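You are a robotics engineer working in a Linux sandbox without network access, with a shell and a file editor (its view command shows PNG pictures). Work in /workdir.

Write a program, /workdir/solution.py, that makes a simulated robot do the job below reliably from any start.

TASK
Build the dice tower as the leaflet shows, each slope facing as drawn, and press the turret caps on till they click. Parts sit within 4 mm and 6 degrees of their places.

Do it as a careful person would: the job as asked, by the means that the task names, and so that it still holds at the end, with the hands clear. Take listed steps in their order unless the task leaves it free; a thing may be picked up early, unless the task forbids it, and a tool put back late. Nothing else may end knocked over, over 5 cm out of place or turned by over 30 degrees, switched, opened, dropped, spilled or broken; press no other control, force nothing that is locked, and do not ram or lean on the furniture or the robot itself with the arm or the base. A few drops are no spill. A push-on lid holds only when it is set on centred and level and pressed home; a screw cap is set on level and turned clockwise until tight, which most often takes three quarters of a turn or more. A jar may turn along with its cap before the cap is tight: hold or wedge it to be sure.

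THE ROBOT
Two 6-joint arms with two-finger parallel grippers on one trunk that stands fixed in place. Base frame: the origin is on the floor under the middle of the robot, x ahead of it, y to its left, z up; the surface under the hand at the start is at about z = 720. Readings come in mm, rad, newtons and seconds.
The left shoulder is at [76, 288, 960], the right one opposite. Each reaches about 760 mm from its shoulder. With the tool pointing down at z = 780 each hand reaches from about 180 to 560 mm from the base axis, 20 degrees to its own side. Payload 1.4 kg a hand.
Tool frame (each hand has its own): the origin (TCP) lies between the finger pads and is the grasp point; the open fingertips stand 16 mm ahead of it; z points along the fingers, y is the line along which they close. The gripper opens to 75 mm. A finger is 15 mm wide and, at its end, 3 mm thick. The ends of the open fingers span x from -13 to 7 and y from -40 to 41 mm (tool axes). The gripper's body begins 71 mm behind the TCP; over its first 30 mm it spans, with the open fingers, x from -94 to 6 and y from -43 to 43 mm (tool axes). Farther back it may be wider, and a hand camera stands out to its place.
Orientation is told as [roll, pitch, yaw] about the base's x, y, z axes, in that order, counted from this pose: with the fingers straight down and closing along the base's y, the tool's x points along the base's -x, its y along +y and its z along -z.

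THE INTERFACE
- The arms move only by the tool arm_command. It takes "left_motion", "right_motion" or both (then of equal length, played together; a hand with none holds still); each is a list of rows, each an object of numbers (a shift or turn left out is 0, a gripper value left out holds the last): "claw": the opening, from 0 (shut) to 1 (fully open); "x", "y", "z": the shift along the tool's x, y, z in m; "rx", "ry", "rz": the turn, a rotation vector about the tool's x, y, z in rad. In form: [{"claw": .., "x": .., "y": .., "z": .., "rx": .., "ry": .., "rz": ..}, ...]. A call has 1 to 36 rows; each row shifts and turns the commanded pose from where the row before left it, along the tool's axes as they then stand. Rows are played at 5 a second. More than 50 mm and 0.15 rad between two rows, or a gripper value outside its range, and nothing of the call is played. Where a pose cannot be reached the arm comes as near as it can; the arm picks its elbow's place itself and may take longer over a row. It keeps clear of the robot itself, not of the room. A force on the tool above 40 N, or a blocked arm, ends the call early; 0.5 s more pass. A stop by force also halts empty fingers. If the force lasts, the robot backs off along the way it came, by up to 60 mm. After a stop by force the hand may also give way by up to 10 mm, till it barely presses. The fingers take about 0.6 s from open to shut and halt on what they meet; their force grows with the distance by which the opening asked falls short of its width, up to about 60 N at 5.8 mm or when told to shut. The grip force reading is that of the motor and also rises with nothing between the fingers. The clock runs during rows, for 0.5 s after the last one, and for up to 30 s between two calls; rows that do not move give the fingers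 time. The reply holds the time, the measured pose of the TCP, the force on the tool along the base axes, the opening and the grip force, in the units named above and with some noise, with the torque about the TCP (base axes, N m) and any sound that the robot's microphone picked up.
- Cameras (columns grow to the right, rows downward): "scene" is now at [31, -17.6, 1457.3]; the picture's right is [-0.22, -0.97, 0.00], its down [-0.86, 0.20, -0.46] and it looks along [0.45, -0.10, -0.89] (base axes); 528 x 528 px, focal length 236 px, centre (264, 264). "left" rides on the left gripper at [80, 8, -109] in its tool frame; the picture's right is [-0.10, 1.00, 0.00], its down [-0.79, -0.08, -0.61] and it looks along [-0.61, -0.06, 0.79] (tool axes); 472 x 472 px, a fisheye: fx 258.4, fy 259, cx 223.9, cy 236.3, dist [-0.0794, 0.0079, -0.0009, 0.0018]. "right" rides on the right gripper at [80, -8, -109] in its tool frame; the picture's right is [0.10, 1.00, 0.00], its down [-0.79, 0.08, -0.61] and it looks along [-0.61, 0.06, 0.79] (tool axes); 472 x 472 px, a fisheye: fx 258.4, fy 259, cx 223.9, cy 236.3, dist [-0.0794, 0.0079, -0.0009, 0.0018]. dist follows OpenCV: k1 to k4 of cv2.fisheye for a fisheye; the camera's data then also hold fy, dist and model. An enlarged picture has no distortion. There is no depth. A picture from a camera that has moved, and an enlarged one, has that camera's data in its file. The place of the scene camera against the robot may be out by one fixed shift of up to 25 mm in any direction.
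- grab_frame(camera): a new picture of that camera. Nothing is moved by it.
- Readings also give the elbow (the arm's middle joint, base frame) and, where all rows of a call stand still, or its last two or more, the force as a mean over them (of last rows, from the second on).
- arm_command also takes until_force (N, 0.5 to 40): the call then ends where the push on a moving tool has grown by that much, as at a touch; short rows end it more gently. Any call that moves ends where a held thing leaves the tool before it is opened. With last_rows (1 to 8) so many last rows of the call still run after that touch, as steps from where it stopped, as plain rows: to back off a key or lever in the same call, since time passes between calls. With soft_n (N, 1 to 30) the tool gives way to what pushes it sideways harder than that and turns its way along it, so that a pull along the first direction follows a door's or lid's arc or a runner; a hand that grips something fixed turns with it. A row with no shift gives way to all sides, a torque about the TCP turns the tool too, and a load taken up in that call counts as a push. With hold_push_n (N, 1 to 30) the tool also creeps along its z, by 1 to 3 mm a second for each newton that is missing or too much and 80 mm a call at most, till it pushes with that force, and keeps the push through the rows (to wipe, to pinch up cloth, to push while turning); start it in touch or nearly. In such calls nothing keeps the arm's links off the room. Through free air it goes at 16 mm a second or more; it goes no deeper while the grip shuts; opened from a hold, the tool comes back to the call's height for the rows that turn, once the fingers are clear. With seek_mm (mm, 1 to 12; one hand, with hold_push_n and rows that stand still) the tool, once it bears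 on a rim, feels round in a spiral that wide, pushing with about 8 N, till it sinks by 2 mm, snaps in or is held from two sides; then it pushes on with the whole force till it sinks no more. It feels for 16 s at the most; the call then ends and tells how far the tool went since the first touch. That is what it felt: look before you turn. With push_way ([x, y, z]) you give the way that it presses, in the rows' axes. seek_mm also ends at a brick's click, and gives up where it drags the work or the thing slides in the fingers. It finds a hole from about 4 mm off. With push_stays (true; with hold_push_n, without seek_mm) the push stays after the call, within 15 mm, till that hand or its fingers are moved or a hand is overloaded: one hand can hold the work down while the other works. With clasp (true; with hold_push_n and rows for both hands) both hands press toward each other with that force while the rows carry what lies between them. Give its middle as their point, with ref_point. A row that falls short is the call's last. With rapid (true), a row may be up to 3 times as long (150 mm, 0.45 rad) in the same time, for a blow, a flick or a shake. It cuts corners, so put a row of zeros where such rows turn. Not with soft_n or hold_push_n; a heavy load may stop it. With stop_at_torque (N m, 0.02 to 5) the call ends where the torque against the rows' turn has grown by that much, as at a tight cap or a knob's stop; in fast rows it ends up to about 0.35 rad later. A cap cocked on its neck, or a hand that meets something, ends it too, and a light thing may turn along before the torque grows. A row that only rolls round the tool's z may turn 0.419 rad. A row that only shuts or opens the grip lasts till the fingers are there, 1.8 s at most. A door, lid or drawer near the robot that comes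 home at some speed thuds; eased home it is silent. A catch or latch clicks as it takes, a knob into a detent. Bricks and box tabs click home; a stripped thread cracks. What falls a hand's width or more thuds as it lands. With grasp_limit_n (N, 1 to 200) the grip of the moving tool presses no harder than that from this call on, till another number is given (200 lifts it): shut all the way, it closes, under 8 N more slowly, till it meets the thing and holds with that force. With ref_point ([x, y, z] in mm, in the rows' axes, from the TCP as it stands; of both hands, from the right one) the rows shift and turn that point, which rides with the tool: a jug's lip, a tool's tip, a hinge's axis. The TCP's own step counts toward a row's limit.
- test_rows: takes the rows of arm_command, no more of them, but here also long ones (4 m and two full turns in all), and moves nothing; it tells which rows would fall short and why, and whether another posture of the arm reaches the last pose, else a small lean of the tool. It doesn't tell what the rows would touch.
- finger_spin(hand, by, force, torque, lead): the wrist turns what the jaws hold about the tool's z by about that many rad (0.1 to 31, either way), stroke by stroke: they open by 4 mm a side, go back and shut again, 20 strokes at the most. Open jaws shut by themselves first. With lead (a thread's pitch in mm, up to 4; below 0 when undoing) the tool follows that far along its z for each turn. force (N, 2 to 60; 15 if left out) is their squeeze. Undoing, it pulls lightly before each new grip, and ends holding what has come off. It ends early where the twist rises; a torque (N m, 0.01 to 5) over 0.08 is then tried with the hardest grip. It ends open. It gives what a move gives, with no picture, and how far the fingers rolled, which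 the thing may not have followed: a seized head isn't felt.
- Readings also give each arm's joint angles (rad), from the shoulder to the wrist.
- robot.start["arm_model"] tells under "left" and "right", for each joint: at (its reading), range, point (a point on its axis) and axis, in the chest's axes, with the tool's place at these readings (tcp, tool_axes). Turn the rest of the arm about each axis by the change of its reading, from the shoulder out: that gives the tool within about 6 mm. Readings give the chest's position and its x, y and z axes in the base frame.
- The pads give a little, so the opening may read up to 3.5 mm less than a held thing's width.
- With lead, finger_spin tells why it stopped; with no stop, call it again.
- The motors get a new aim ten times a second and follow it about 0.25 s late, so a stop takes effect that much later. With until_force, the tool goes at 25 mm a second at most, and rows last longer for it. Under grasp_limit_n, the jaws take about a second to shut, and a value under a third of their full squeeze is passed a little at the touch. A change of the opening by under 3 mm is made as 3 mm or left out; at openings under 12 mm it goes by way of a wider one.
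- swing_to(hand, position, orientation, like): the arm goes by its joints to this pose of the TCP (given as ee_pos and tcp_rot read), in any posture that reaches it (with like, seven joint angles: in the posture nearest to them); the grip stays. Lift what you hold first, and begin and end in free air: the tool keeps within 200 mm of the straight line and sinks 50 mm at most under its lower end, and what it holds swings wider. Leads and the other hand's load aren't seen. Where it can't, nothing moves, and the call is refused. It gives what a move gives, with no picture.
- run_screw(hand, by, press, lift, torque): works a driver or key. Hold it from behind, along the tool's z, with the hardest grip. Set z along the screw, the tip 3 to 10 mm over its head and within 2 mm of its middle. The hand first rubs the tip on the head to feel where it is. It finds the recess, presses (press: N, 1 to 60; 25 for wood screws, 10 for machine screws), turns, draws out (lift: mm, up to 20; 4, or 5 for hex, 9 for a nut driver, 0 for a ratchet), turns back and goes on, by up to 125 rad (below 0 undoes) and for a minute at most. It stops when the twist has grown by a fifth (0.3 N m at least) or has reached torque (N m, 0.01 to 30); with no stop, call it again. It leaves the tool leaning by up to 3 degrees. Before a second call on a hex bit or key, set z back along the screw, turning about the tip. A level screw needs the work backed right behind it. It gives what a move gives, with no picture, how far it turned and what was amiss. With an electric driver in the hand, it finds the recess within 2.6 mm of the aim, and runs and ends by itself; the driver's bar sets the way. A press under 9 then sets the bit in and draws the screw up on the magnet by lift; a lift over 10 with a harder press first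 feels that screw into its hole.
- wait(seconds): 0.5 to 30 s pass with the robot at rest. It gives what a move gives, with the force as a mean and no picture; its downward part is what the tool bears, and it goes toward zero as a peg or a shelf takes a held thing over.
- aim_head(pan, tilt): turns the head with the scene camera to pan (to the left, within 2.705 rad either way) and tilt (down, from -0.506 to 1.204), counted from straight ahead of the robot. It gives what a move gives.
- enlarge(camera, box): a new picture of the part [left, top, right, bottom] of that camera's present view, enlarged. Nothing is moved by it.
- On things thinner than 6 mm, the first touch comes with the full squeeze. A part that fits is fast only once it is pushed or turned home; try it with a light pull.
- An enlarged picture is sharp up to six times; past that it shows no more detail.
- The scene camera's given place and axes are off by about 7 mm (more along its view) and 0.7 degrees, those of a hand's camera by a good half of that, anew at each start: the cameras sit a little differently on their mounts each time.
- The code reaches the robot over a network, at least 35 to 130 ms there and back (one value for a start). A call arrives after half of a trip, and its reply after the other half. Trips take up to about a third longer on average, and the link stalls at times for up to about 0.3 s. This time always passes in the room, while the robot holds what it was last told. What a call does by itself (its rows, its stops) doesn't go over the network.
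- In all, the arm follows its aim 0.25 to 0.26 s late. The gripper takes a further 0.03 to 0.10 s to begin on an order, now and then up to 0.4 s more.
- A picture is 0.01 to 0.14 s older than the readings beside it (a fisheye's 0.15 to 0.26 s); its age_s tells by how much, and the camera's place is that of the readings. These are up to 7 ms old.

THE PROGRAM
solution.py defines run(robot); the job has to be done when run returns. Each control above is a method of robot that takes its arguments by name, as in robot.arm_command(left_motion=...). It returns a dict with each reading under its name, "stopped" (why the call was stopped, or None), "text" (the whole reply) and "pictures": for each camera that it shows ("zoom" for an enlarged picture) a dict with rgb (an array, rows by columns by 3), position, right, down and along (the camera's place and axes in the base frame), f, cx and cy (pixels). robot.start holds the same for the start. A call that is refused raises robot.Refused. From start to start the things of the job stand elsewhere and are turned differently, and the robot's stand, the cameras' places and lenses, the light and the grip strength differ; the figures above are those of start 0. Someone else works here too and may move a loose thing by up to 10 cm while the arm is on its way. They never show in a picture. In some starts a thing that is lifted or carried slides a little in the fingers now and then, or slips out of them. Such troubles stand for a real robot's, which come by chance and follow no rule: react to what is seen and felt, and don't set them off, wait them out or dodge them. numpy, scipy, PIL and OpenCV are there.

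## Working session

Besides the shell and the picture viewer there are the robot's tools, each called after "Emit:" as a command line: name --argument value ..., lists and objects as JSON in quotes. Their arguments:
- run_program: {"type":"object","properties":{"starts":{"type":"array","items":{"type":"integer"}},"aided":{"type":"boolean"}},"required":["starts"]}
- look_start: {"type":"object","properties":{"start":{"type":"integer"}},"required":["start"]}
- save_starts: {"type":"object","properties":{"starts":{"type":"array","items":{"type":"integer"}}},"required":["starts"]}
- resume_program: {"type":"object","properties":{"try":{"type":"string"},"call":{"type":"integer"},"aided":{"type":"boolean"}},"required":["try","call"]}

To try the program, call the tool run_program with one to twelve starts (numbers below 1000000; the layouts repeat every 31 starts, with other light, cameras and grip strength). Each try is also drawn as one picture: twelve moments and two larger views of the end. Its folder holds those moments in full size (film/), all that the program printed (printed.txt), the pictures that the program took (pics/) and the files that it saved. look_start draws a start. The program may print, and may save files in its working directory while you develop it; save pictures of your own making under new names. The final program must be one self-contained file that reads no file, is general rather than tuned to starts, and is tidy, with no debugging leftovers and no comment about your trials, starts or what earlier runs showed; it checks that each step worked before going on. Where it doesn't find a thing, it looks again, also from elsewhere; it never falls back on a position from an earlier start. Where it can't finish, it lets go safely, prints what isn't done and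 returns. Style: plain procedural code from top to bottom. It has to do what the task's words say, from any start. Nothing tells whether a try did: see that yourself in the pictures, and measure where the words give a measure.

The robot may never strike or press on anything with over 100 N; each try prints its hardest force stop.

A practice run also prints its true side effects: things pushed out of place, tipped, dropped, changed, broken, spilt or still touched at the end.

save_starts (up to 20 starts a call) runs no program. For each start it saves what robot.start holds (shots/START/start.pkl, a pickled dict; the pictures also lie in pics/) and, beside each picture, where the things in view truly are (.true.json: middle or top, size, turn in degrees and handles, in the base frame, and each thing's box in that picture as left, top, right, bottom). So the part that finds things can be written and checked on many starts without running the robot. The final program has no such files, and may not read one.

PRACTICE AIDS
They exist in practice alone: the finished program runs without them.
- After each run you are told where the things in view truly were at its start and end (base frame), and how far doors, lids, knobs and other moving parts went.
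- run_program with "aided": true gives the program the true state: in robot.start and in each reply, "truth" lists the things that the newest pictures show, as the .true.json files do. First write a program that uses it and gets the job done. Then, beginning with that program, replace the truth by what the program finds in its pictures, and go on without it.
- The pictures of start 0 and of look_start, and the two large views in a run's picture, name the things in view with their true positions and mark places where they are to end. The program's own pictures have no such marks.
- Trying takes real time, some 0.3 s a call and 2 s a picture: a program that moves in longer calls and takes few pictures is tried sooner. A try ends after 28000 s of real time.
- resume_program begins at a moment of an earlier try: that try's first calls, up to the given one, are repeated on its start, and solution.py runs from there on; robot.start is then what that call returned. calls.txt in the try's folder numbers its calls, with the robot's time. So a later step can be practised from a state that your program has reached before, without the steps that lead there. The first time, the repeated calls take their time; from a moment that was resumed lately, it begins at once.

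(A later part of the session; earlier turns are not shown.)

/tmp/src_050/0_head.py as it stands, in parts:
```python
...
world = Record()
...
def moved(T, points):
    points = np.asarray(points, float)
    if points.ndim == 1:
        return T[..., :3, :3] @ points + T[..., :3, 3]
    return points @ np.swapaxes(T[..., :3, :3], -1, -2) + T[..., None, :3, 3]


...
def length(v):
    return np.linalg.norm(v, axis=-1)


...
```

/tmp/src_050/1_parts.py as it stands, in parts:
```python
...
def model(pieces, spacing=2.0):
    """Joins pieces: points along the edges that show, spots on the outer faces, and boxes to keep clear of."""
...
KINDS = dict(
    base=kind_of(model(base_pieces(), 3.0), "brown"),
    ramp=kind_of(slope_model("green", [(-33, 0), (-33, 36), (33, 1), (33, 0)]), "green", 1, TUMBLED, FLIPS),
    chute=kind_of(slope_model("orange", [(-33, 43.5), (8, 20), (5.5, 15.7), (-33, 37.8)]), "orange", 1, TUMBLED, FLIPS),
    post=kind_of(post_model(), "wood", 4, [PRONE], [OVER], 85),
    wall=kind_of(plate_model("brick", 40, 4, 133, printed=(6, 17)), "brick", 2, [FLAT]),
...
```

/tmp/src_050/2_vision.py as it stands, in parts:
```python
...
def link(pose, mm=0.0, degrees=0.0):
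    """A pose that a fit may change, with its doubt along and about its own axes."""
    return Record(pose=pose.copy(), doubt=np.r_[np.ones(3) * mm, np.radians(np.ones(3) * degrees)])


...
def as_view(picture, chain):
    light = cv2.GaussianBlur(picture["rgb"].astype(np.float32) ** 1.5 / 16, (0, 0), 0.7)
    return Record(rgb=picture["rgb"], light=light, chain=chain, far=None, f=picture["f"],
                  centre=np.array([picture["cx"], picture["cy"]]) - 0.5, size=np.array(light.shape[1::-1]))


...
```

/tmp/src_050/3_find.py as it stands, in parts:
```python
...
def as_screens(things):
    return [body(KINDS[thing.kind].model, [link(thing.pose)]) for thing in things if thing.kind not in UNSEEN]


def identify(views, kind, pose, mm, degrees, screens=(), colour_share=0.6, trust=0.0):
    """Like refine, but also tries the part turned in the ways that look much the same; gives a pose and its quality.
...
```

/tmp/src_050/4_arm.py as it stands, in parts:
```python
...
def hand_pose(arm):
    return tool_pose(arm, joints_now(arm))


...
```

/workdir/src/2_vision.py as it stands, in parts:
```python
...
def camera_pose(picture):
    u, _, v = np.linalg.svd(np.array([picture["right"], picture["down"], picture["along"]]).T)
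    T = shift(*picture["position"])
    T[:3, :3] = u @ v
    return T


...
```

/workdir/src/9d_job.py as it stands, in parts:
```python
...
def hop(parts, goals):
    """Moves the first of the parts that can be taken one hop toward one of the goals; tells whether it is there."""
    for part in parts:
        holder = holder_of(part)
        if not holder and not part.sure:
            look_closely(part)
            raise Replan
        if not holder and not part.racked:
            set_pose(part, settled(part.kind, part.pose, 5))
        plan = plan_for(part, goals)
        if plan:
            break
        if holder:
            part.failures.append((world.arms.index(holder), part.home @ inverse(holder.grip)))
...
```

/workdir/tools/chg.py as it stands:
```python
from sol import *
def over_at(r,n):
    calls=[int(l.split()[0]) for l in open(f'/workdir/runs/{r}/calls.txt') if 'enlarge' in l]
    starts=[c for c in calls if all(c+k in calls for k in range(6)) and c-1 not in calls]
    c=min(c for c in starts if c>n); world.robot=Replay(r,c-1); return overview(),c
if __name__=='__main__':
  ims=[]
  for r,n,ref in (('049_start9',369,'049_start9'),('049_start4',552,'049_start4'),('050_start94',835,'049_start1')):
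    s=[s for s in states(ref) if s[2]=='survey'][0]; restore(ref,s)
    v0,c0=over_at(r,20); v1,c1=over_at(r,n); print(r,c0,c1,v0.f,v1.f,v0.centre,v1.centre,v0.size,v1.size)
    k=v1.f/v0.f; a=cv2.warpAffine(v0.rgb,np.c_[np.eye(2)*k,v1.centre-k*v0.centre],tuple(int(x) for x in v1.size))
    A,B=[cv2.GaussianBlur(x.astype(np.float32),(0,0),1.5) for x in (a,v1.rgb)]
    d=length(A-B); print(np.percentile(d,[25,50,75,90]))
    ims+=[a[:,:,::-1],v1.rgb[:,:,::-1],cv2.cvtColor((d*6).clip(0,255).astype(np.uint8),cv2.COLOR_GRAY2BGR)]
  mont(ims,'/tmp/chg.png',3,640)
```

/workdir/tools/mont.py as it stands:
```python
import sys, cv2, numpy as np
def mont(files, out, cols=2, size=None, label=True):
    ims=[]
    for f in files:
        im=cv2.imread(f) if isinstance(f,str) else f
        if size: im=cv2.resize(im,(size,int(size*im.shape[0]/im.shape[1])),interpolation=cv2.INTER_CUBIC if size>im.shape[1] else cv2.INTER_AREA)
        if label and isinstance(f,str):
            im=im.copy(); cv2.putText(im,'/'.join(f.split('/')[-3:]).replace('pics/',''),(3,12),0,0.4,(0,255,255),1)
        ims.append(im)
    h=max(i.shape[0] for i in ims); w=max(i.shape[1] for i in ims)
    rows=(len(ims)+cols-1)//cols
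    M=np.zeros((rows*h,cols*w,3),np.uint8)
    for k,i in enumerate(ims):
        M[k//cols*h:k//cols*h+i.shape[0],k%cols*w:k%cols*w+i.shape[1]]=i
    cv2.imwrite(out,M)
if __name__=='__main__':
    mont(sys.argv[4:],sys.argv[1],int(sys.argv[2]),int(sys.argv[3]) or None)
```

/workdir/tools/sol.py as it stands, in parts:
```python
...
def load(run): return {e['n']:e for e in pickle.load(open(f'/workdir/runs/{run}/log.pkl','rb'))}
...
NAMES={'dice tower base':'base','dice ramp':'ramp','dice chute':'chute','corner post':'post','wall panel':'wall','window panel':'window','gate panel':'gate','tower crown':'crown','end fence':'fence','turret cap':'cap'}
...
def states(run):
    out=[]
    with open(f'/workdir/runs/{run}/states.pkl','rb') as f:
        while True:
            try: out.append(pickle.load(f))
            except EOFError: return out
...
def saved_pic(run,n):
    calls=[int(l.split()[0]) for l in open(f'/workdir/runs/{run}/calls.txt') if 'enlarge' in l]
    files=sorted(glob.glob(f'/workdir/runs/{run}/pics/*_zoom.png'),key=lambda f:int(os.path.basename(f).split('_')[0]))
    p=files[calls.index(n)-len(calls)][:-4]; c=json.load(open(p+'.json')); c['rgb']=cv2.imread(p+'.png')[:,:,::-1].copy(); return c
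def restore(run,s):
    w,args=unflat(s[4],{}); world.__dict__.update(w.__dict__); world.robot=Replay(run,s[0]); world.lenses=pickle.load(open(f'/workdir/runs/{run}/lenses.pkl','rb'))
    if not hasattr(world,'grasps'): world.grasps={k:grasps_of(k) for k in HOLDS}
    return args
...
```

View /tmp/chg.png

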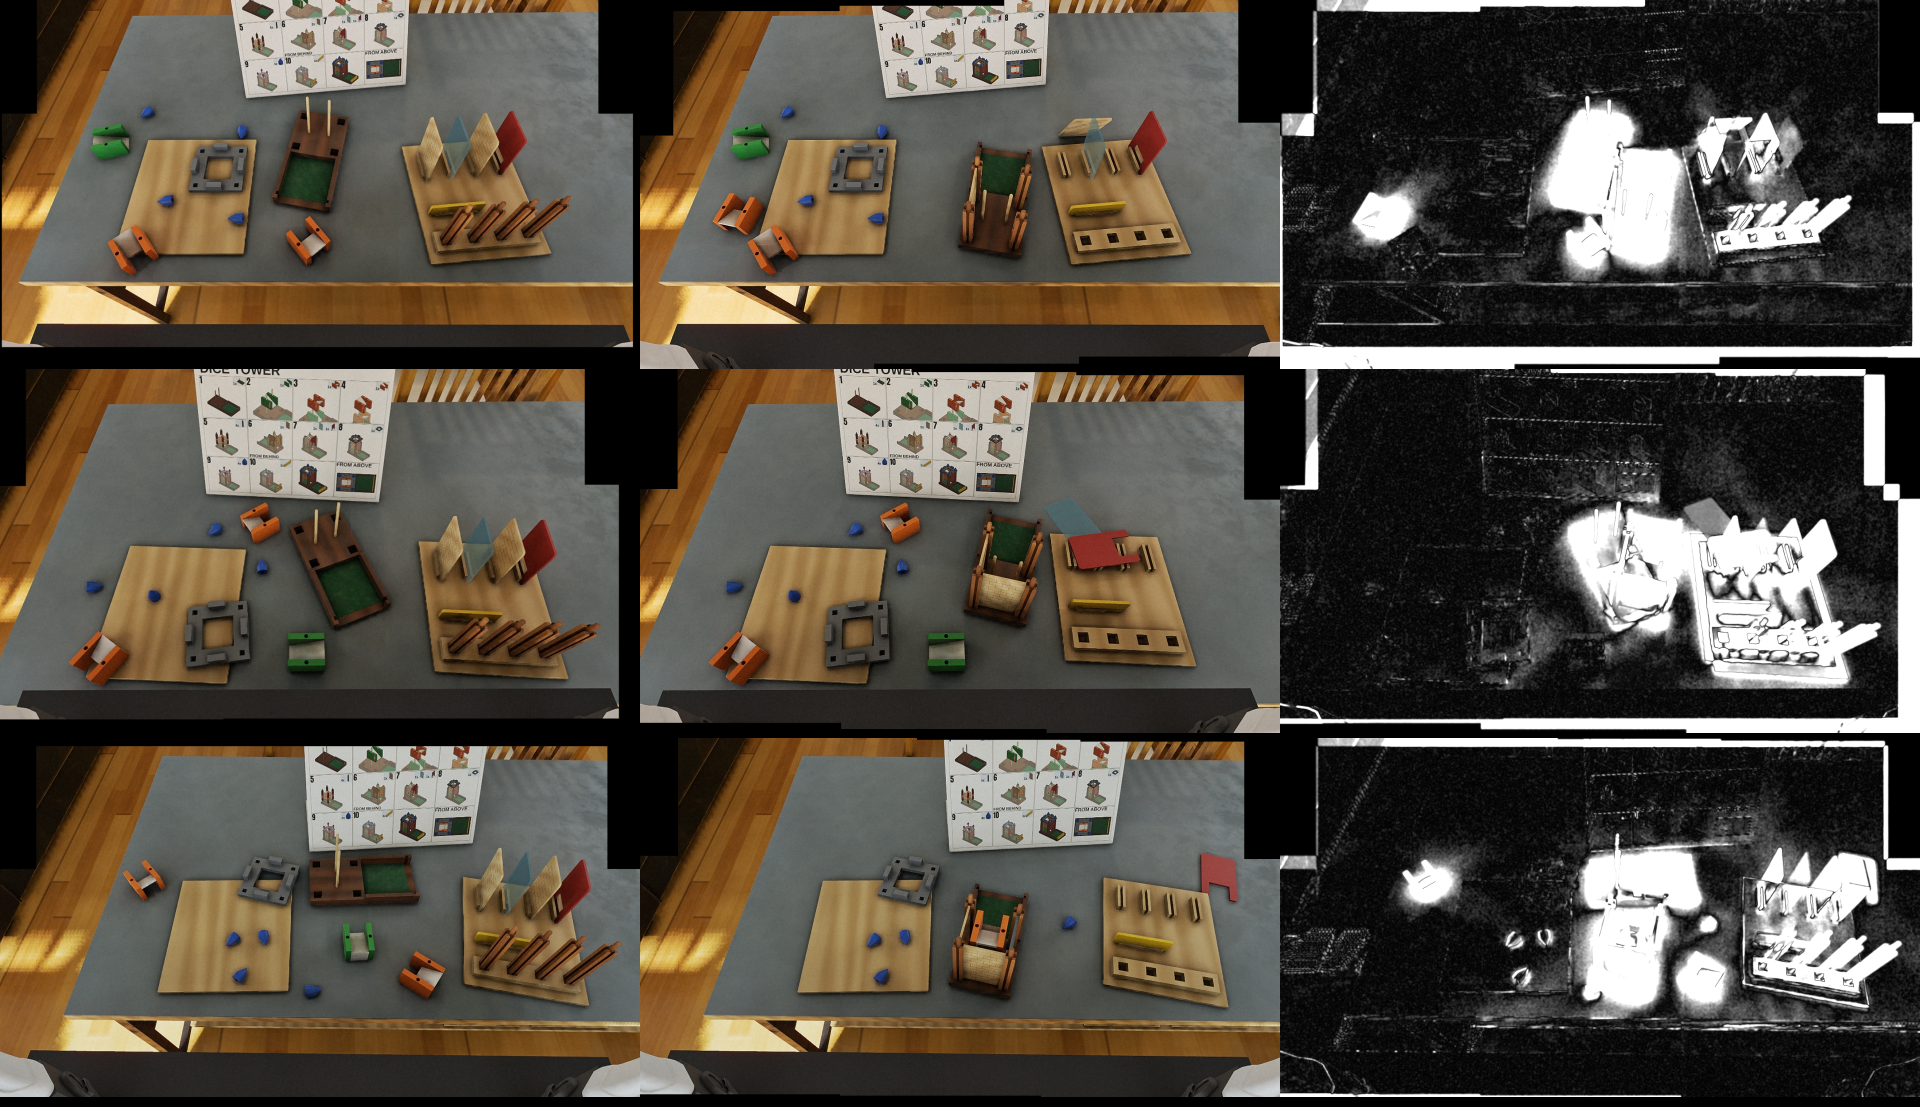

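```bash
cd /workdir && head -110 runs/050_start109/calls.txt | awk '{printf "%s:%s:%s ", $1,$2,substr($4,1,4)} END{print ""}' | fold -w 200; F=$(ls runs/050_start109/pics/*zoom.png | sort -t/ -k4 -n | head -36); python3 tools/mont.py /tmp/m109.png 6 270 $(echo "$F" | sed -n '2p;5p;7,18p;20p;23p;25,32p')
```

```text
1:1.9:swin 2:2.6:swin 3:8.6:arm_ 4:12.8:arm_ 5:14.1:aim_ 6:15.2:wait 7:15.2:grab 8:15.3:enla 9:15.3:enla 10:15.4:enla 11:15.5:enla 12:15.5:enla 13:15.6:enla 14:22.7:enla 15:22.9:enla 16:29.8:arm_ 17:2
9.9:enla 18:37.0:arm_ 19:37.1:enla 20:41.9:arm_ 21:41.9:enla 22:46.2:arm_ 23:46.2:enla 24:49.0:arm_ 25:49.1:enla 26:52.2:arm_ 27:52.3:enla 28:59.9:arm_ 29:59.9:enla 30:63.1:arm_ 31:63.2:enla 32:66.1:a
rm_ 33:66.2:enla 34:70.4:arm_ 35:70.4:enla 36:78.2:arm_ 37:79.3:aim_ 38:80.4:wait 39:80.4:grab 40:80.5:enla 41:80.5:enla 42:80.6:enla 43:80.7:enla 44:80.7:enla 45:80.8:enla 46:88.9:enla 47:89.0:enla 4
8:95.6:arm_ 49:95.7:enla 50:99.8:arm_ 51:99.8:enla 52:103.7:arm_ 53:103.8:enla 54:110.7:arm_ 55:110.8:enla 56:114.1:arm_ 57:114.1:enla 58:121.3:arm_ 59:121.3:enla 60:128.5:arm_ 61:134.1:arm_ 62:134.2:
enla 63:139.1:arm_ 64:139.2:enla 65:144.2:arm_ 66:144.3:enla 67:149.0:arm_ 68:149.2:enla 69:156.6:arm_ 70:156.6:enla 71:161.4:arm_ 72:161.4:enla 73:169.9:arm_ 74:171.5:arm_ 75:171.5:enla 76:171.6:enla
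 77:171.7:enla 78:171.7:enla 79:171.8:enla 80:171.8:enla 81:183.2:arm_ 82:190.1:arm_ 83:190.9:swin 84:190.9:enla 85:192.7:arm_ 86:194.9:arm_ 87:195.0:enla 88:196.8:arm_ 89:198.3:arm_ 90:198.4:enla 91:
200.1:arm_ 92:201.7:arm_ 93:203.3:arm_ 94:205.8:arm_ 95:205.9:enla 96:213.2:arm_ 97:213.2:enla 98:215.5:arm_ 99:217.1:arm_ 100:219.2:arm_ 101:220.8:arm_ 102:222.4:arm_ 103:224.5:arm_ 104:224.6:enla 10
5:226.6:arm_ 106:234.8:arm_ 107:236.8:arm_ 108:237.6:swin 109:237.6:enla 110:239.4:arm_ 
```

View /tmp/m109.png

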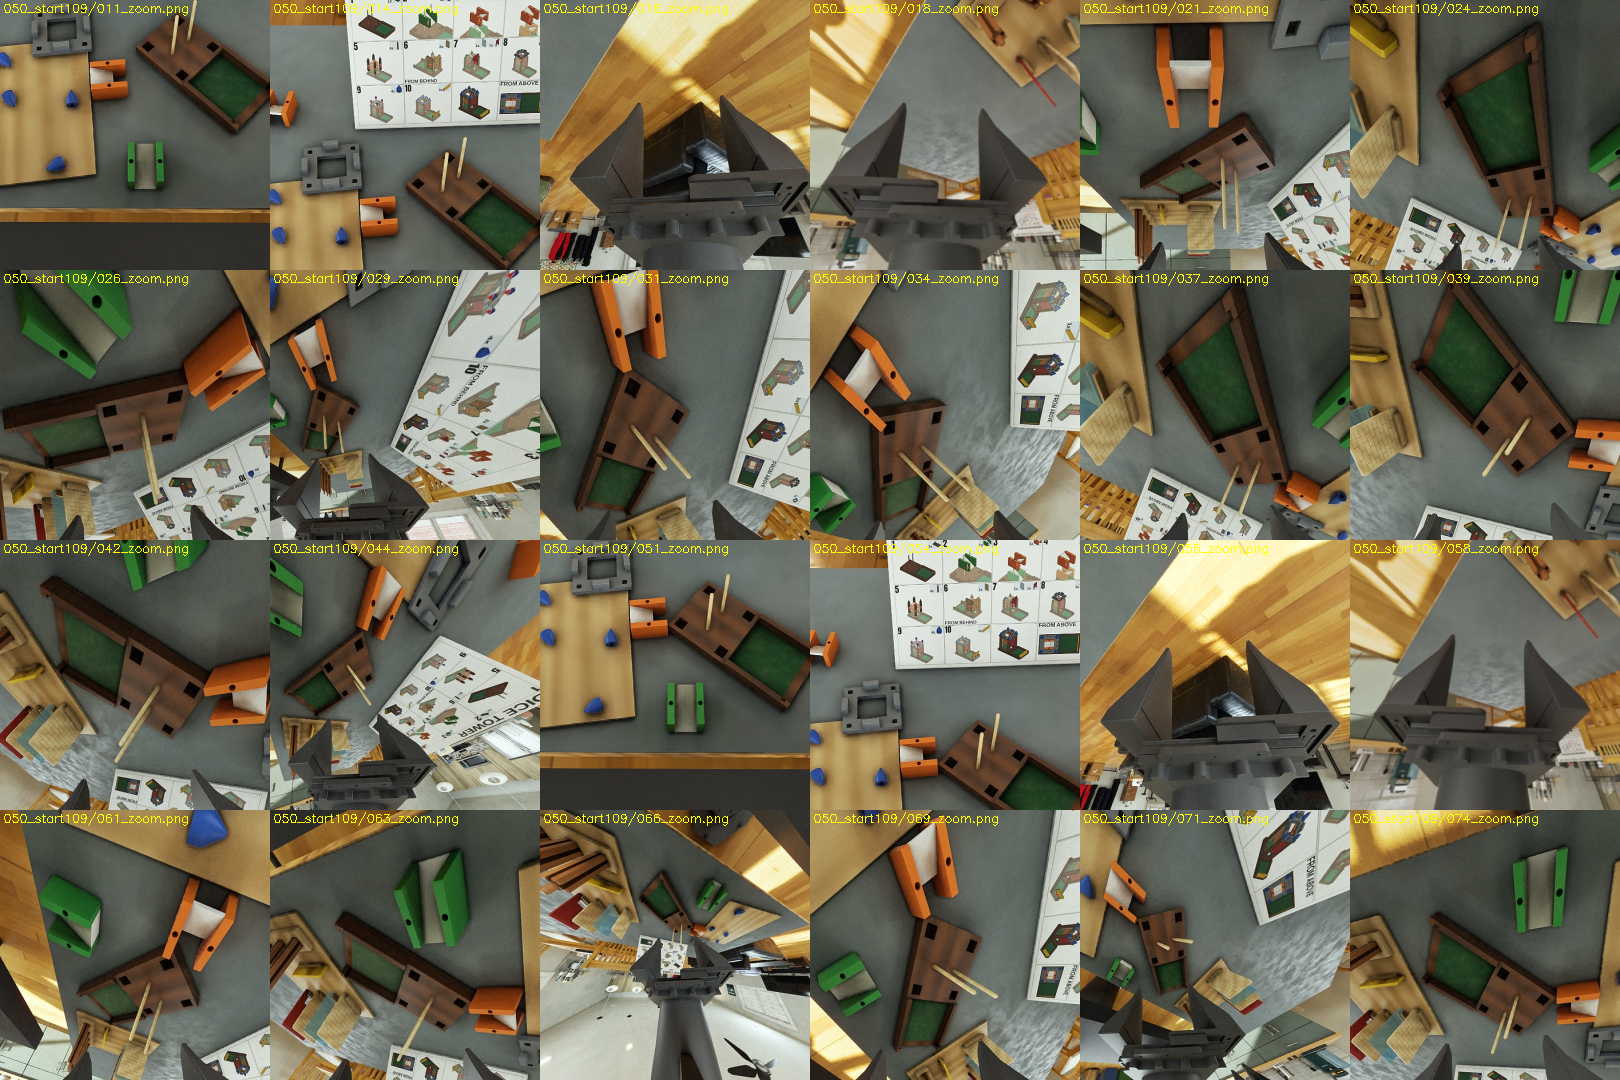

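```bash
cd /workdir && cat src/5_room.py; sed -n 138,150p src/1_parts.py; sed -n 190,200p src/1_parts.py
```

```text
# ---------------------------------------------------------------- keeping clear

MARGIN = 28.0
LEVERS = np.array([500, 500, 420, 300, 240, 140])
FINGER = KINDS["finger_b"].model
FINGER_POINTS = np.vstack([FINGER.edges[::2], FINGER.spots[:90], FINGER.corners])
HAND_BALLS = np.array([(x, y, -86, 17) for x in np.linspace(-83, -7, 6) for y in np.linspace(-33, 33, 5)]
                      + [(-84, y, -68, 12) for y in np.linspace(-33, 33, 5)]
                      + [(-44, 0, z, 37) for z in range(-125, -200, -24)]
                      + [(x, 0, -137, 17) for x in (0, 22, 44, 66)] + [(92, y, -125, 20) for y in (-9, 9)], float)
WRIST_BALLS = np.array([(-58, 0, 0, 44), (-82, 0, 0, 44), (-25, 0, -50, 36)], float)
FOREARM_BALLS = np.array([(0, 0, z, 48) for z in range(-250, 1, 50)], float)
HAND_OUTLINE = np.array([(x, 0, z, 1.0) for x, z in ((5.6, 16), (-5.3, 16), (-16.6, 4), (-97, -55), (102, -113))])
HEEL = np.array([(x, y, -57) for x in (-95, 6) for y in (-45, 0, 45)], float)


def finger_things(pose, gap):
    return [new_thing(kind, pose @ shift(0, side * gap / 2)) for kind, side in (("finger_a", -1), ("finger_b", 1))]


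def arm_things(arm, joints=None):
    frames = arm_frames(arm, joints_now(arm) if joints is None else joints)
    return finger_things(frames[6], arm.gap) + [new_thing("hand", frames[6]), new_thing("wrist", frames[4])] + [
        new_thing("limb", frames[k] @ shift(0, 0, -250)) for k in (2, 3)]


def obstacles(arm):
    return [thing for thing in world.things if thing is not arm.held] + arm_things(other(arm))


def hand_balls(gap):
    """Balls that stand for the hand, as rows of place and radius in the tool's frame."""
    finger = np.c_[FINGER_POINTS + (0, gap / 2, 0), np.zeros(len(FINGER_POINTS))]
    return np.vstack([finger, finger * (1, -1, 1, 1), HAND_BALLS])


def distances(points, things, limit):
    """How far the points are from the nearest of the things, up to a limit."""
    least = np.full(points.shape[:-1], float(limit))
    for thing in things:
        shape, berth = KINDS[thing.kind].model, KINDS[thing.kind].berth
        middle = moved(thing.pose, shape.middle)
        close = np.einsum("...i,...i->...", points - middle, points - middle) < (shape.radius + berth + limit) ** 2
        if close.any():
            least[close] = np.minimum(least[close], box_distances(points[close], thing.pose, shape.boxes) - berth)
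    return least


def clearance(arm, joints, gap, things, carried=None, floor=True):
    """For each row of joint angles, how far the arm and what it carries stay from the things and the table."""
    frames, balls = arm_frames(arm, joints), hand_balls(gap)
    if carried is not None:
        shape = KINDS[carried.kind].model
        outside = moved(arm.grip, np.vstack([shape.spots[:120], shape.edges[::len(shape.edges) // 100 + 1]]))
        balls = np.vstack([balls, np.c_[outside, np.zeros(len(outside))]])
    groups = (frames[6], balls), (frames[4], WRIST_BALLS), (frames[3], FOREARM_BALLS)
    points = np.concatenate([moved(frame, some[:, :3]) for frame, some in groups], -2)
    radii = np.concatenate([some[:, 3] for _, some in groups])
    room = points[..., 2] - ground(points, 6) + (1.5 if floor else 50)
    for some, limit in ((radii == 0, MARGIN + 5), (radii > 0, 110)):
        room[:, some] = np.minimum(room[:, some], distances(points[:, some], things, limit))
    camera = moved(inverse(frames[1]) @ frames[6], HAND_BALLS[-2:, :3])
    from_upper_arm = length(camera - camera.clip(0, LINKS[1][:3, 3])).min(-1) - 62
    return np.minimum((room - radii).min(-1), from_upper_arm)


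def span(a, b):
    return length((a - b) * LEVERS)


def route(arm, goal):
    """Joint angles to go through, so that the arm comes to the goal by a short way with room to spare."""
    start, things = joints_now(arm), obstacles(arm)
    at_ends = clearance(arm, np.array([start, goal]), arm.gap, things, arm.held) - 2

    def free(a, b):
        steps = np.linspace(a, b, int(span(a, b) / 18) + 2)
        wanted = np.minimum(np.minimum(at_ends[0] + 0.1 * span(steps, start), at_ends[1] + 0.1 * span(steps, goal)), MARGIN)
        return all((clearance(arm, steps[k::4], arm.gap, things, arm.held) >= wanted[k::4]).all()
                   for k in (2, 0, 1, 3) if k < len(steps))

    if free(start, goal):
        return [goal]
    trees, ways = [[(0.0, [start])], [(0.0, [goal])]], []
    for attempt in range(600):
        if len(ways) * attempt > 200:
            break
        share = np.clip(world.dice.uniform(-0.3, 1.3), 0, 1)
        via = start + share * (goal - start) + (world.dice.normal(size=6) * 30 - (0, 45, 20, 0, 0, 0)) * (1.5 + attempt / 40) / LEVERS
        via = np.clip(via, LOWEST + arm.offsets + 0.03, HIGHEST + arm.offsets - 0.03)
        if clearance(arm, via[None], arm.gap, things, arm.held)[0] < min(MARGIN, at_ends.min() + 5):
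            continue
        reached = []
        for tree in trees:
            ranked = sorted(tree, key=lambda node: 0.6 * node[0] + span(node[1][-1], via))[:3]
            for cost, path in ranked:
                if free(path[-1], via):
                    tree.append((cost + span(path[-1], via) + 60, path + [via]))
                    reached.append(tree[-1])
                    break
        if len(reached) == 2:
            ways.append((reached[0][0] + reached[1][0], reached[0][1][1:-1] + reached[1][1][::-1]))
    if not ways:
        raise Trouble(f"no free way for the {arm.name} arm")
    return min(ways, key=lambda way: way[0])[1]


def travel(arm, goal):
    stops = [joints_now(arm), *route(arm, goal)]
    follow(arm, np.vstack([swing(arm, a, b) for a, b in zip(stops, stops[1:])]))


def travel_to(arm, pose):
    """Travels to a pose of the tool, or to one close by."""
    goal = joints_near(arm, pose, joints_now(arm))
    if length(to_step(inverse(pose) @ tool_pose(arm, goal)) * (1, 1, 1, 60, 60, 60)) > 12:
        raise Trouble(f"the {arm.name} arm cannot reach so far")
    travel(arm, goal)


def park(arm):
    """Takes the arm out to its own side, where it hides nothing from the head."""
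    rest = np.array([0.9 * arm.side, 0.3, 1.4, 1.3, 0, 0])
    if span(joints_now(arm), rest) > 60:
        travel(arm, rest)


def viewpoints(arm, point, nearest, farthest, things, room, around=1.3):
    """Joint angles that bring the point before the hand's camera with room around the arm, and the camera's places."""
    count, dice = 1200, world.dice
    toward = np.arctan2(*(point - arm.root[:3, 3])[1::-1])
    sight = turn(Z, toward + dice.uniform(-around, around, count)) @ turn(Y, dice.uniform(-1.35, -0.1, count)) @ DOWN
    eyes = point - dice.uniform(nearest, farthest, (count, 1)) * sight[:, :3, 2]
    poses = sight @ turn(Z, dice.uniform(-0.8, 0.8, count)) @ turn(Y, 0.25)
    poses[:, :3, 3] = eyes - poses[:, :3, :3] @ arm.mount[:3, 3]
    joints = joints_for(arm, poses)
    i = np.flatnonzero(leeway(arm, joints) > 0.12)[:220]
    i = i[clearance(arm, joints[i], arm.gap, things, arm.held) > min(room, MARGIN)]
    i = i[(distances(moved(poses[i], HAND_BALLS[:, :3]), things, room + 40) - HAND_BALLS[:, 3]).min(-1) > room]
    return joints[i], eyes[i]


def share_in_sight(eyes, points, things):
    """For each eye, the share of the points that none of the things hide."""
    pairs = np.repeat(eyes, len(points), 0), np.tile(points, (len(eyes), 1))
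    clear = np.ones(len(pairs[0]), bool)
    for thing in things:
        clear[clear] = ~hidden(KINDS[thing.kind].model.solids, *(moved(inverse(thing.pose), ends[clear]) for ends in pairs))
    return clear.reshape(len(eyes), len(points)).mean(1)


def rack_model(stock):
    pieces = [block((-40, 240), (-120, 120), (0, BOARD), "board"), block((-20, 20), (-102.5, 102.5), (BOARD, 22), "board")]
    for s in SIGNS:
        pieces += [block((150, 210), (y + s * 2.7, y + s * 8.7), (BOARD, 20), "board") for y in SLOTS]
        pieces += [block((65 + s * 3.7, 65 + s * 9.7), (5, 80), (BOARD, 17), "board")]
    return model(pieces + [solid(moved(pose, piece.points), piece.paint)
                           for kind, pose in stock for piece in KINDS[kind].model.solids], 5.0)


def finger_model(side):
    """In the tool's frame, with the fingers shut. Only the edges of its tapered end are looked for."""
PLATES = (*PANELS, "fence")
SLOTS = (82.5, 27.5, -27.5, -82.5)
STOCK = ([("post", shift(0, y, BOARD)) for y in SLOTS] + [("wall", shift(180, y, BOARD)) for y in SLOTS]
         + [("fence", shift(65, 42.5, BOARD) @ turn(Z, np.pi / 2))])
KINDS.update(rack=kind_of(rack_model([]), "board"), full_rack=kind_of(rack_model(STOCK), "board"),
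             leaflet=kind_of(model([block((19 * k, 170), (-215, 215), (33 * k, 33 * k + 33)) for k in range(8)], 50)),
             mast=kind_of(model([block((-60, 70), (-50, 50), (0, 800))], 50), berth=25),
             trunk=kind_of(model([block((-100, 165), (-520, 520), (65, 160))], 100), berth=10),
             clutter=kind_of(model([block((180, 900), (-700, 700), (0, 160))], 200)),
             hand=kind_of(hand_model(), berth=25),
             finger_a=kind_of(finger_model(-1), berth=25), finger_b=kind_of(finger_model(1), berth=25),
```

```bash
cd /workdir/tools && cat > two.py <<'E'
from sol import *
from chg import over_at
def agreed(kind, guess, views, screens):
    pose, _ = identify(views, kind, guess, 6, 5, screens, 0.3, 1)
    return pose, [identify([view], kind, pose, 2, 1, screens, 0.3, 1)[1] for view in views]
for r in sys.argv[1:]:
    S=states(r); R=pickle.load(open(f'/workdir/runs/{r}/readings.pkl','rb'))
    calls=[int(l.split()[0]) for l in open(f'/workdir/runs/{r}/calls.txt') if 'enlarge' in l]
    for i,s in enumerate(S):
        if s[2]!='look_closely' or i+1>=len(S): continue
        prev=[x for x in S[:i] if x[2] in('survey','hunt','drag')]
        if not prev or prev[-1][2]=='drag' or s[0]-prev[-1][0]>12: continue
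        part,=restore(r,s); kind=part.kind; g=part.pose; idx=world.things.index(part); n0=len(world.things)
        head,_=over_at(r,prev[-1][0]); nxt=S[i+1]
        c=max(x for x in calls if x<=nxt[0]); restore(r,nxt); ok=nxt[2]=='do_step' and len(world.things)==n0
        p=saved_pic(r,c); arm=min(world.arms,key=lambda a:length((hand_pose(a)@a.mount)[:3,3]-p['position']))
        if length((hand_pose(arm)@arm.mount)[:3,3]-p['position'])>60: continue
        hand=as_view(p,[link(hand_pose(arm)@arm.mount)])
        things=list(world.things)
        if ok: g=things.pop(idx).pose
        sc=as_screens(things); t=time.time(); pose,q=agreed(kind,g,[head,hand],sc); t=time.time()-t
        T=[x[2] for x in R if x[1]=='truth' and prev[-1][0]<x[0]<=c]
        d=min([length(np.array(t_['centre'])-moved(g,KINDS[kind].model.middle)) for tt in T for t_ in tt if NAMES.get(t_.get('name'))==kind and 'centre' in t_]+[999])
        print(r,s[0],kind,'ok' if ok else 'no','dist %.0f'%d,'single %.2f'%identify([hand],kind,g,2,2,sc,0.3,1)[1],'two',np.array(q),'%.1fs'%t,flush=True)
E
(timeout 400 python3 two.py 049_start9 049_start1 049_start3 049_start6 049_start7 049_start10 > /tmp/a.txt 2>&1 &) ; timeout 400 python3 two.py 049_start4 049_start14 049_start11 049_start13 > /tmp/b.txt 2>&1; sleep 15; cat /tmp/a.txt /tmp/b.txt; python3 - <<'E'
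import cv2,numpy as np
for n,(x,y) in ((902,(465,285)),(802,(368,262)),(1176,(270,440)),(1172,(260,180))):
    a=cv2.imread(f'/workdir/runs/050_start94/pics/{n}_zoom.png')[:,:,::-1]; k=len(a)/528 if n>1000 else 1
    c=a[int(y*k)-3:int(y*k)+3,int(x*k)-3:int(x*k)+3].mean((0,1)); r,g,b=(c+5.5)/94; t=r+g+b; print(c.round(),round((r-g)/t,2),round((g-b)/t,2),round(np.log(t/3),2))
E
```

```text
049_start9 376 wall no dist 269 single 0.00 two [0.72 0.  ] 0.4s
049_start9 395 wall no dist 204 single 0.24 two [0.51 0.19] 0.4s
049_start9 410 wall no dist 204 single 0.24 two [0.63 0.5 ] 0.4s
049_start9 425 wall no dist 270 single 0.23 two [0.72 0.24] 0.4s
049_start9 440 wall ok dist 240 single 0.67 two [0.54 0.68] 0.4s
049_start9 450 wall no dist 241 single 0.64 two [0.55 0.47] 0.4s
049_start9 464 wall no dist 270 single 0.24 two [0.81 0.26] 0.4s
049_start9 515 window ok dist 17 single 0.86 two [0.99 0.85] 0.4s
049_start1 433 wall ok dist 256 single 0.59 two [0.44 0.62] 0.4s
049_start1 450 wall ok dist 10 single 0.84 two [0.83 0.84] 0.4s
049_start1 462 wall ok dist 9 single 0.91 two [0.85 0.93] 0.4s
049_start1 474 wall ok dist 9 single 0.96 two [0.8  0.96] 0.4s
049_start1 485 wall ok dist 12 single 0.77 two [0.82 0.76] 0.3s
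049_start1 494 wall ok dist 9 single 0.96 two [0.83 0.91] 0.3s
049_start1 503 wall ok dist 9 single 0.94 two [0.83 0.94] 0.3s
049_start1 512 wall ok dist 10 single 0.78 two [0.85 0.77] 0.4s
049_start1 599 gate ok dist 8 single 0.73 two [0.27 0.73] 0.4s
049_start1 643 gate ok dist 8 single 0.85 two [0.8  0.85] 0.4s
049_start3 374 wall ok dist 13 single 0.76 two [0.91 0.75] 0.4s
049_start3 601 window ok dist 13 single 0.94 two [0.79 0.96] 0.4s
049_start6 300 wall ok dist 7 single 0.90 two [0.88 0.9 ] 0.4s
049_start6 426 wall ok dist 6 single 0.77 two [0.9  0.79] 0.4s
049_start6 482 wall ok dist 13 single 0.90 two [0.93 0.91] 0.4s
049_start6 612 window ok dist 7 single 0.77 two [0.98 0.78] 0.4s
049_start7 322 wall ok dist 13 single 0.76 two [0.79 0.86] 0.4s
049_start7 526 window ok dist 14 single 0.88 two [0.76 0.88] 0.4s
049_start7 623 window ok dist 10 single 0.88 two [0.94 0.88] 0.3s
049_start10 314 wall ok dist 9 single 0.81 two [0.9  0.75] 0.4s
049_start10 552 window ok dist 9 single 0.91 two [0.9  0.94] 0.4s
049_start4 344 wall ok dist 14 single 0.75 two [0.85 0.81] 0.4s
049_start4 435 wall ok dist 22 single 0.87 two [0.73 0.76] 0.4s
049_start4 566 window no dist 487 single 0.21 two [0.59 0.19] 0.4s
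049_start4 587 window ok dist 173 single 0.71 two [0.32 0.75] 0.4s
049_start4 612 window no dist 461 single 0.52 two [0.29 0.54] 0.4s
049_start4 634 window no dist 471 single 0.18 two [0.56 0.17] 0.4s
049_start4 653 window ok dist 461 single 0.59 two [0.4  0.58] 0.4s
049_start4 668 window ok dist 460 single 0.61 two [0.61 0.58] 0.4s
049_start4 684 window ok dist 460 single 0.54 two [0.36 0.43] 0.4s
049_start4 701 window ok dist 486 single 0.33 two [0.39 0.44] 0.3s
049_start4 727 gate ok dist 18 single 0.70 two [0.78 0.69] 0.4s
049_start4 753 gate ok dist 20 single 0.82 two [0.17 0.82] 0.4s
049_start4 825 gate ok dist 24 single 0.96 two [0.79 0.96] 0.4s
049_start4 877 gate ok dist 26 single 0.71 two [0.85 0.71] 0.3s
049_start4 903 gate ok dist 27 single 0.76 two [0.85 0.76] 0.4s
049_start4 957 gate ok dist 25 single 0.73 two [0.88 0.74] 0.4s
049_start4 1006 gate ok dist 25 single 0.76 two [0.87 0.76] 0.4s
049_start4 1061 gate ok dist 26 single 0.65 two [0.88 0.65] 0.4s
049_start14 424 window ok dist 564 single 0.40 two [0.2  0.37] 0.4s
049_start14 452 window no dist 446 single 0.06 two [0.61 0.1 ] 0.3s
049_start14 473 window no dist 376 single 0.29 two [0.42 0.4 ] 0.4s
049_start14 492 window ok dist 264 single 0.73 two [0.16 0.82] 0.4s
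049_start14 516 window no dist 846 single 0.38 two [0.5  0.31] 0.4s
049_start14 535 window ok dist 19 single 0.88 two [0.05 0.88] 0.4s
049_start14 628 gate ok dist 19 single 0.88 two [0.94 0.88] 0.4s
049_start11 380 wall ok dist 14 single 0.99 two [0.8  0.99] 0.4s
049_start11 564 window ok dist 13 single 0.96 two [0.84 0.96] 0.4s
049_start13 456 window ok dist 16 single 0.95 two [0.88 0.95] 0.3s
049_start13 591 gate ok dist 14 single 0.84 two [0.87 0.85] 0.4s
[153.  69.  65.] 0.28 0.01 0.07
[142.  61.  57.] 0.3 0.01 -0.02
[169.  66.  54.] 0.34 0.04 0.08
[170.  62.  48.] 0.36 0.05 0.05
```

```bash
cd /workdir && grep -n "def note" -A22 src/4_arm.py; grep -n "look_closely\|hunt(\|mirages\|arm.root\[:3, 3\]))" src/*.py; cat tools/ed.py; sed -n 1,30p src/0_head.py
```

```text
108:def note(reply):
109-    """Takes over the readings of a reply."""
110-    world.clicks += any(sound in (reply.get("heard") or "") for sound in ("snap", "click"))
111-    for arm in world.arms:
112-        arm.reading, arm.gap = joints_for(arm, read_pose(reply, arm)), reply[arm.name + "_finger_gap"]
113-        if arm.held is not None:
114-            arm.held.pose = hand_pose(arm) @ arm.grip
115-    return reply
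116-
117-
118-def aim_afresh(arm):
119-    """Aims the arm at where it is, so that its aim is known: small errors add up over many rows, and a stop cuts them short."""
120-    arm.aim = arm.reading + arm.trail.mean(0) + load_strain(arm, joints_now(arm))
121-    pose = tool_pose(arm, arm.aim)
122-    angles = Rotation.from_matrix((pose @ DOWN)[:3, :3]).as_euler("xyz")
123-    with suppress(world.robot.Refused):
124-        note(world.robot.swing_to(hand=arm.name, position=pose[:3, 3].tolist(), orientation=angles.tolist()))
125-
126-
127-def send(arm, aims, gap=None):
128-    """Plays joint aims as rows. Raises Trouble if the robot stops or falls short on the way."""
129-    rows, pose = [], tool_pose(arm, arm.aim)
130-    for aim in aims:
src/3_find.py:311:        mirage = any(thing.kind == kind and near(kind, thing.pose, pose, 12, 12) for thing in world.mirages)
src/8_track.py:96:def look_closely(part):
src/8_track.py:99:    for arm in sorted(world.arms, key=lambda arm: length(point - arm.root[:3, 3])):
src/8_track.py:115:    world.mirages.append(part)
src/8_track.py:139:def hunt(kind):
src/8_track.py:155:        world.mirages = []
src/9b_flat.py:51:    arm = min(world.arms, key=lambda arm: length(top - arm.root[:3, 3]))
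src/9d_job.py:10:            look_closely(part)
src/9d_job.py:115:        hunt(step.kind)
src/9d_job.py:160:    world.mirages, world.boards, world.clicks = [], [], 0
def sub(f,a,b,n=1):
    import glob
    f=glob.glob('/workdir/src/%s*.py'%f)[0] if len(f)<3 else f
    s=open(f).read(); assert s.count(a)>=1,(f,a); assert n==0 or s.count(a)==n,(f,a,s.count(a)); open(f,'w').write(s.replace(a,b))
def func(f,name,new):
    import glob,re
    f=glob.glob('/workdir/src/%s*.py'%f)[0]; s=open(f).read()
    m=re.search(r'^def %s\(.*?(?=^\S|\Z)'%name,s,re.S|re.M); m=re.search(r'^def %s\(.*?(?=\n\n\n|\n\Z)'%name,s,re.S|re.M); assert m,name
    s=s[:m.start()]+new.strip('\n')+s[m.end():] if new.strip() else s[:m.start()]+s[m.end()+3:]
    open(f,'w').write(s)
"""Builds the dice tower of the leaflet.

Every part is found by fitting its edge model to the pictures. The base is set down where both
arms reach it well. Each part is then taken, lined up over its place under the eyes of both hand
cameras, lowered and checked. Lengths are in mm, angles in rad, and poses are 4 x 4 matrices.
"""
from contextlib import suppress
from itertools import product

import cv2
import numpy as np
from scipy.ndimage import minimum_filter
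from scipy.optimize import least_squares
from scipy.spatial import ConvexHull
from scipy.spatial.transform import Rotation

TABLE = 720.0
BOARD = 8.0
X, Y, Z = 0, 1, 2
UP = np.array([0.0, 0.0, 1.0])
SIGNS = (-1, 1)


class Record:
    """A plain set of named values."""

    def __init__(self, **values):
        self.__dict__.update(values)
```

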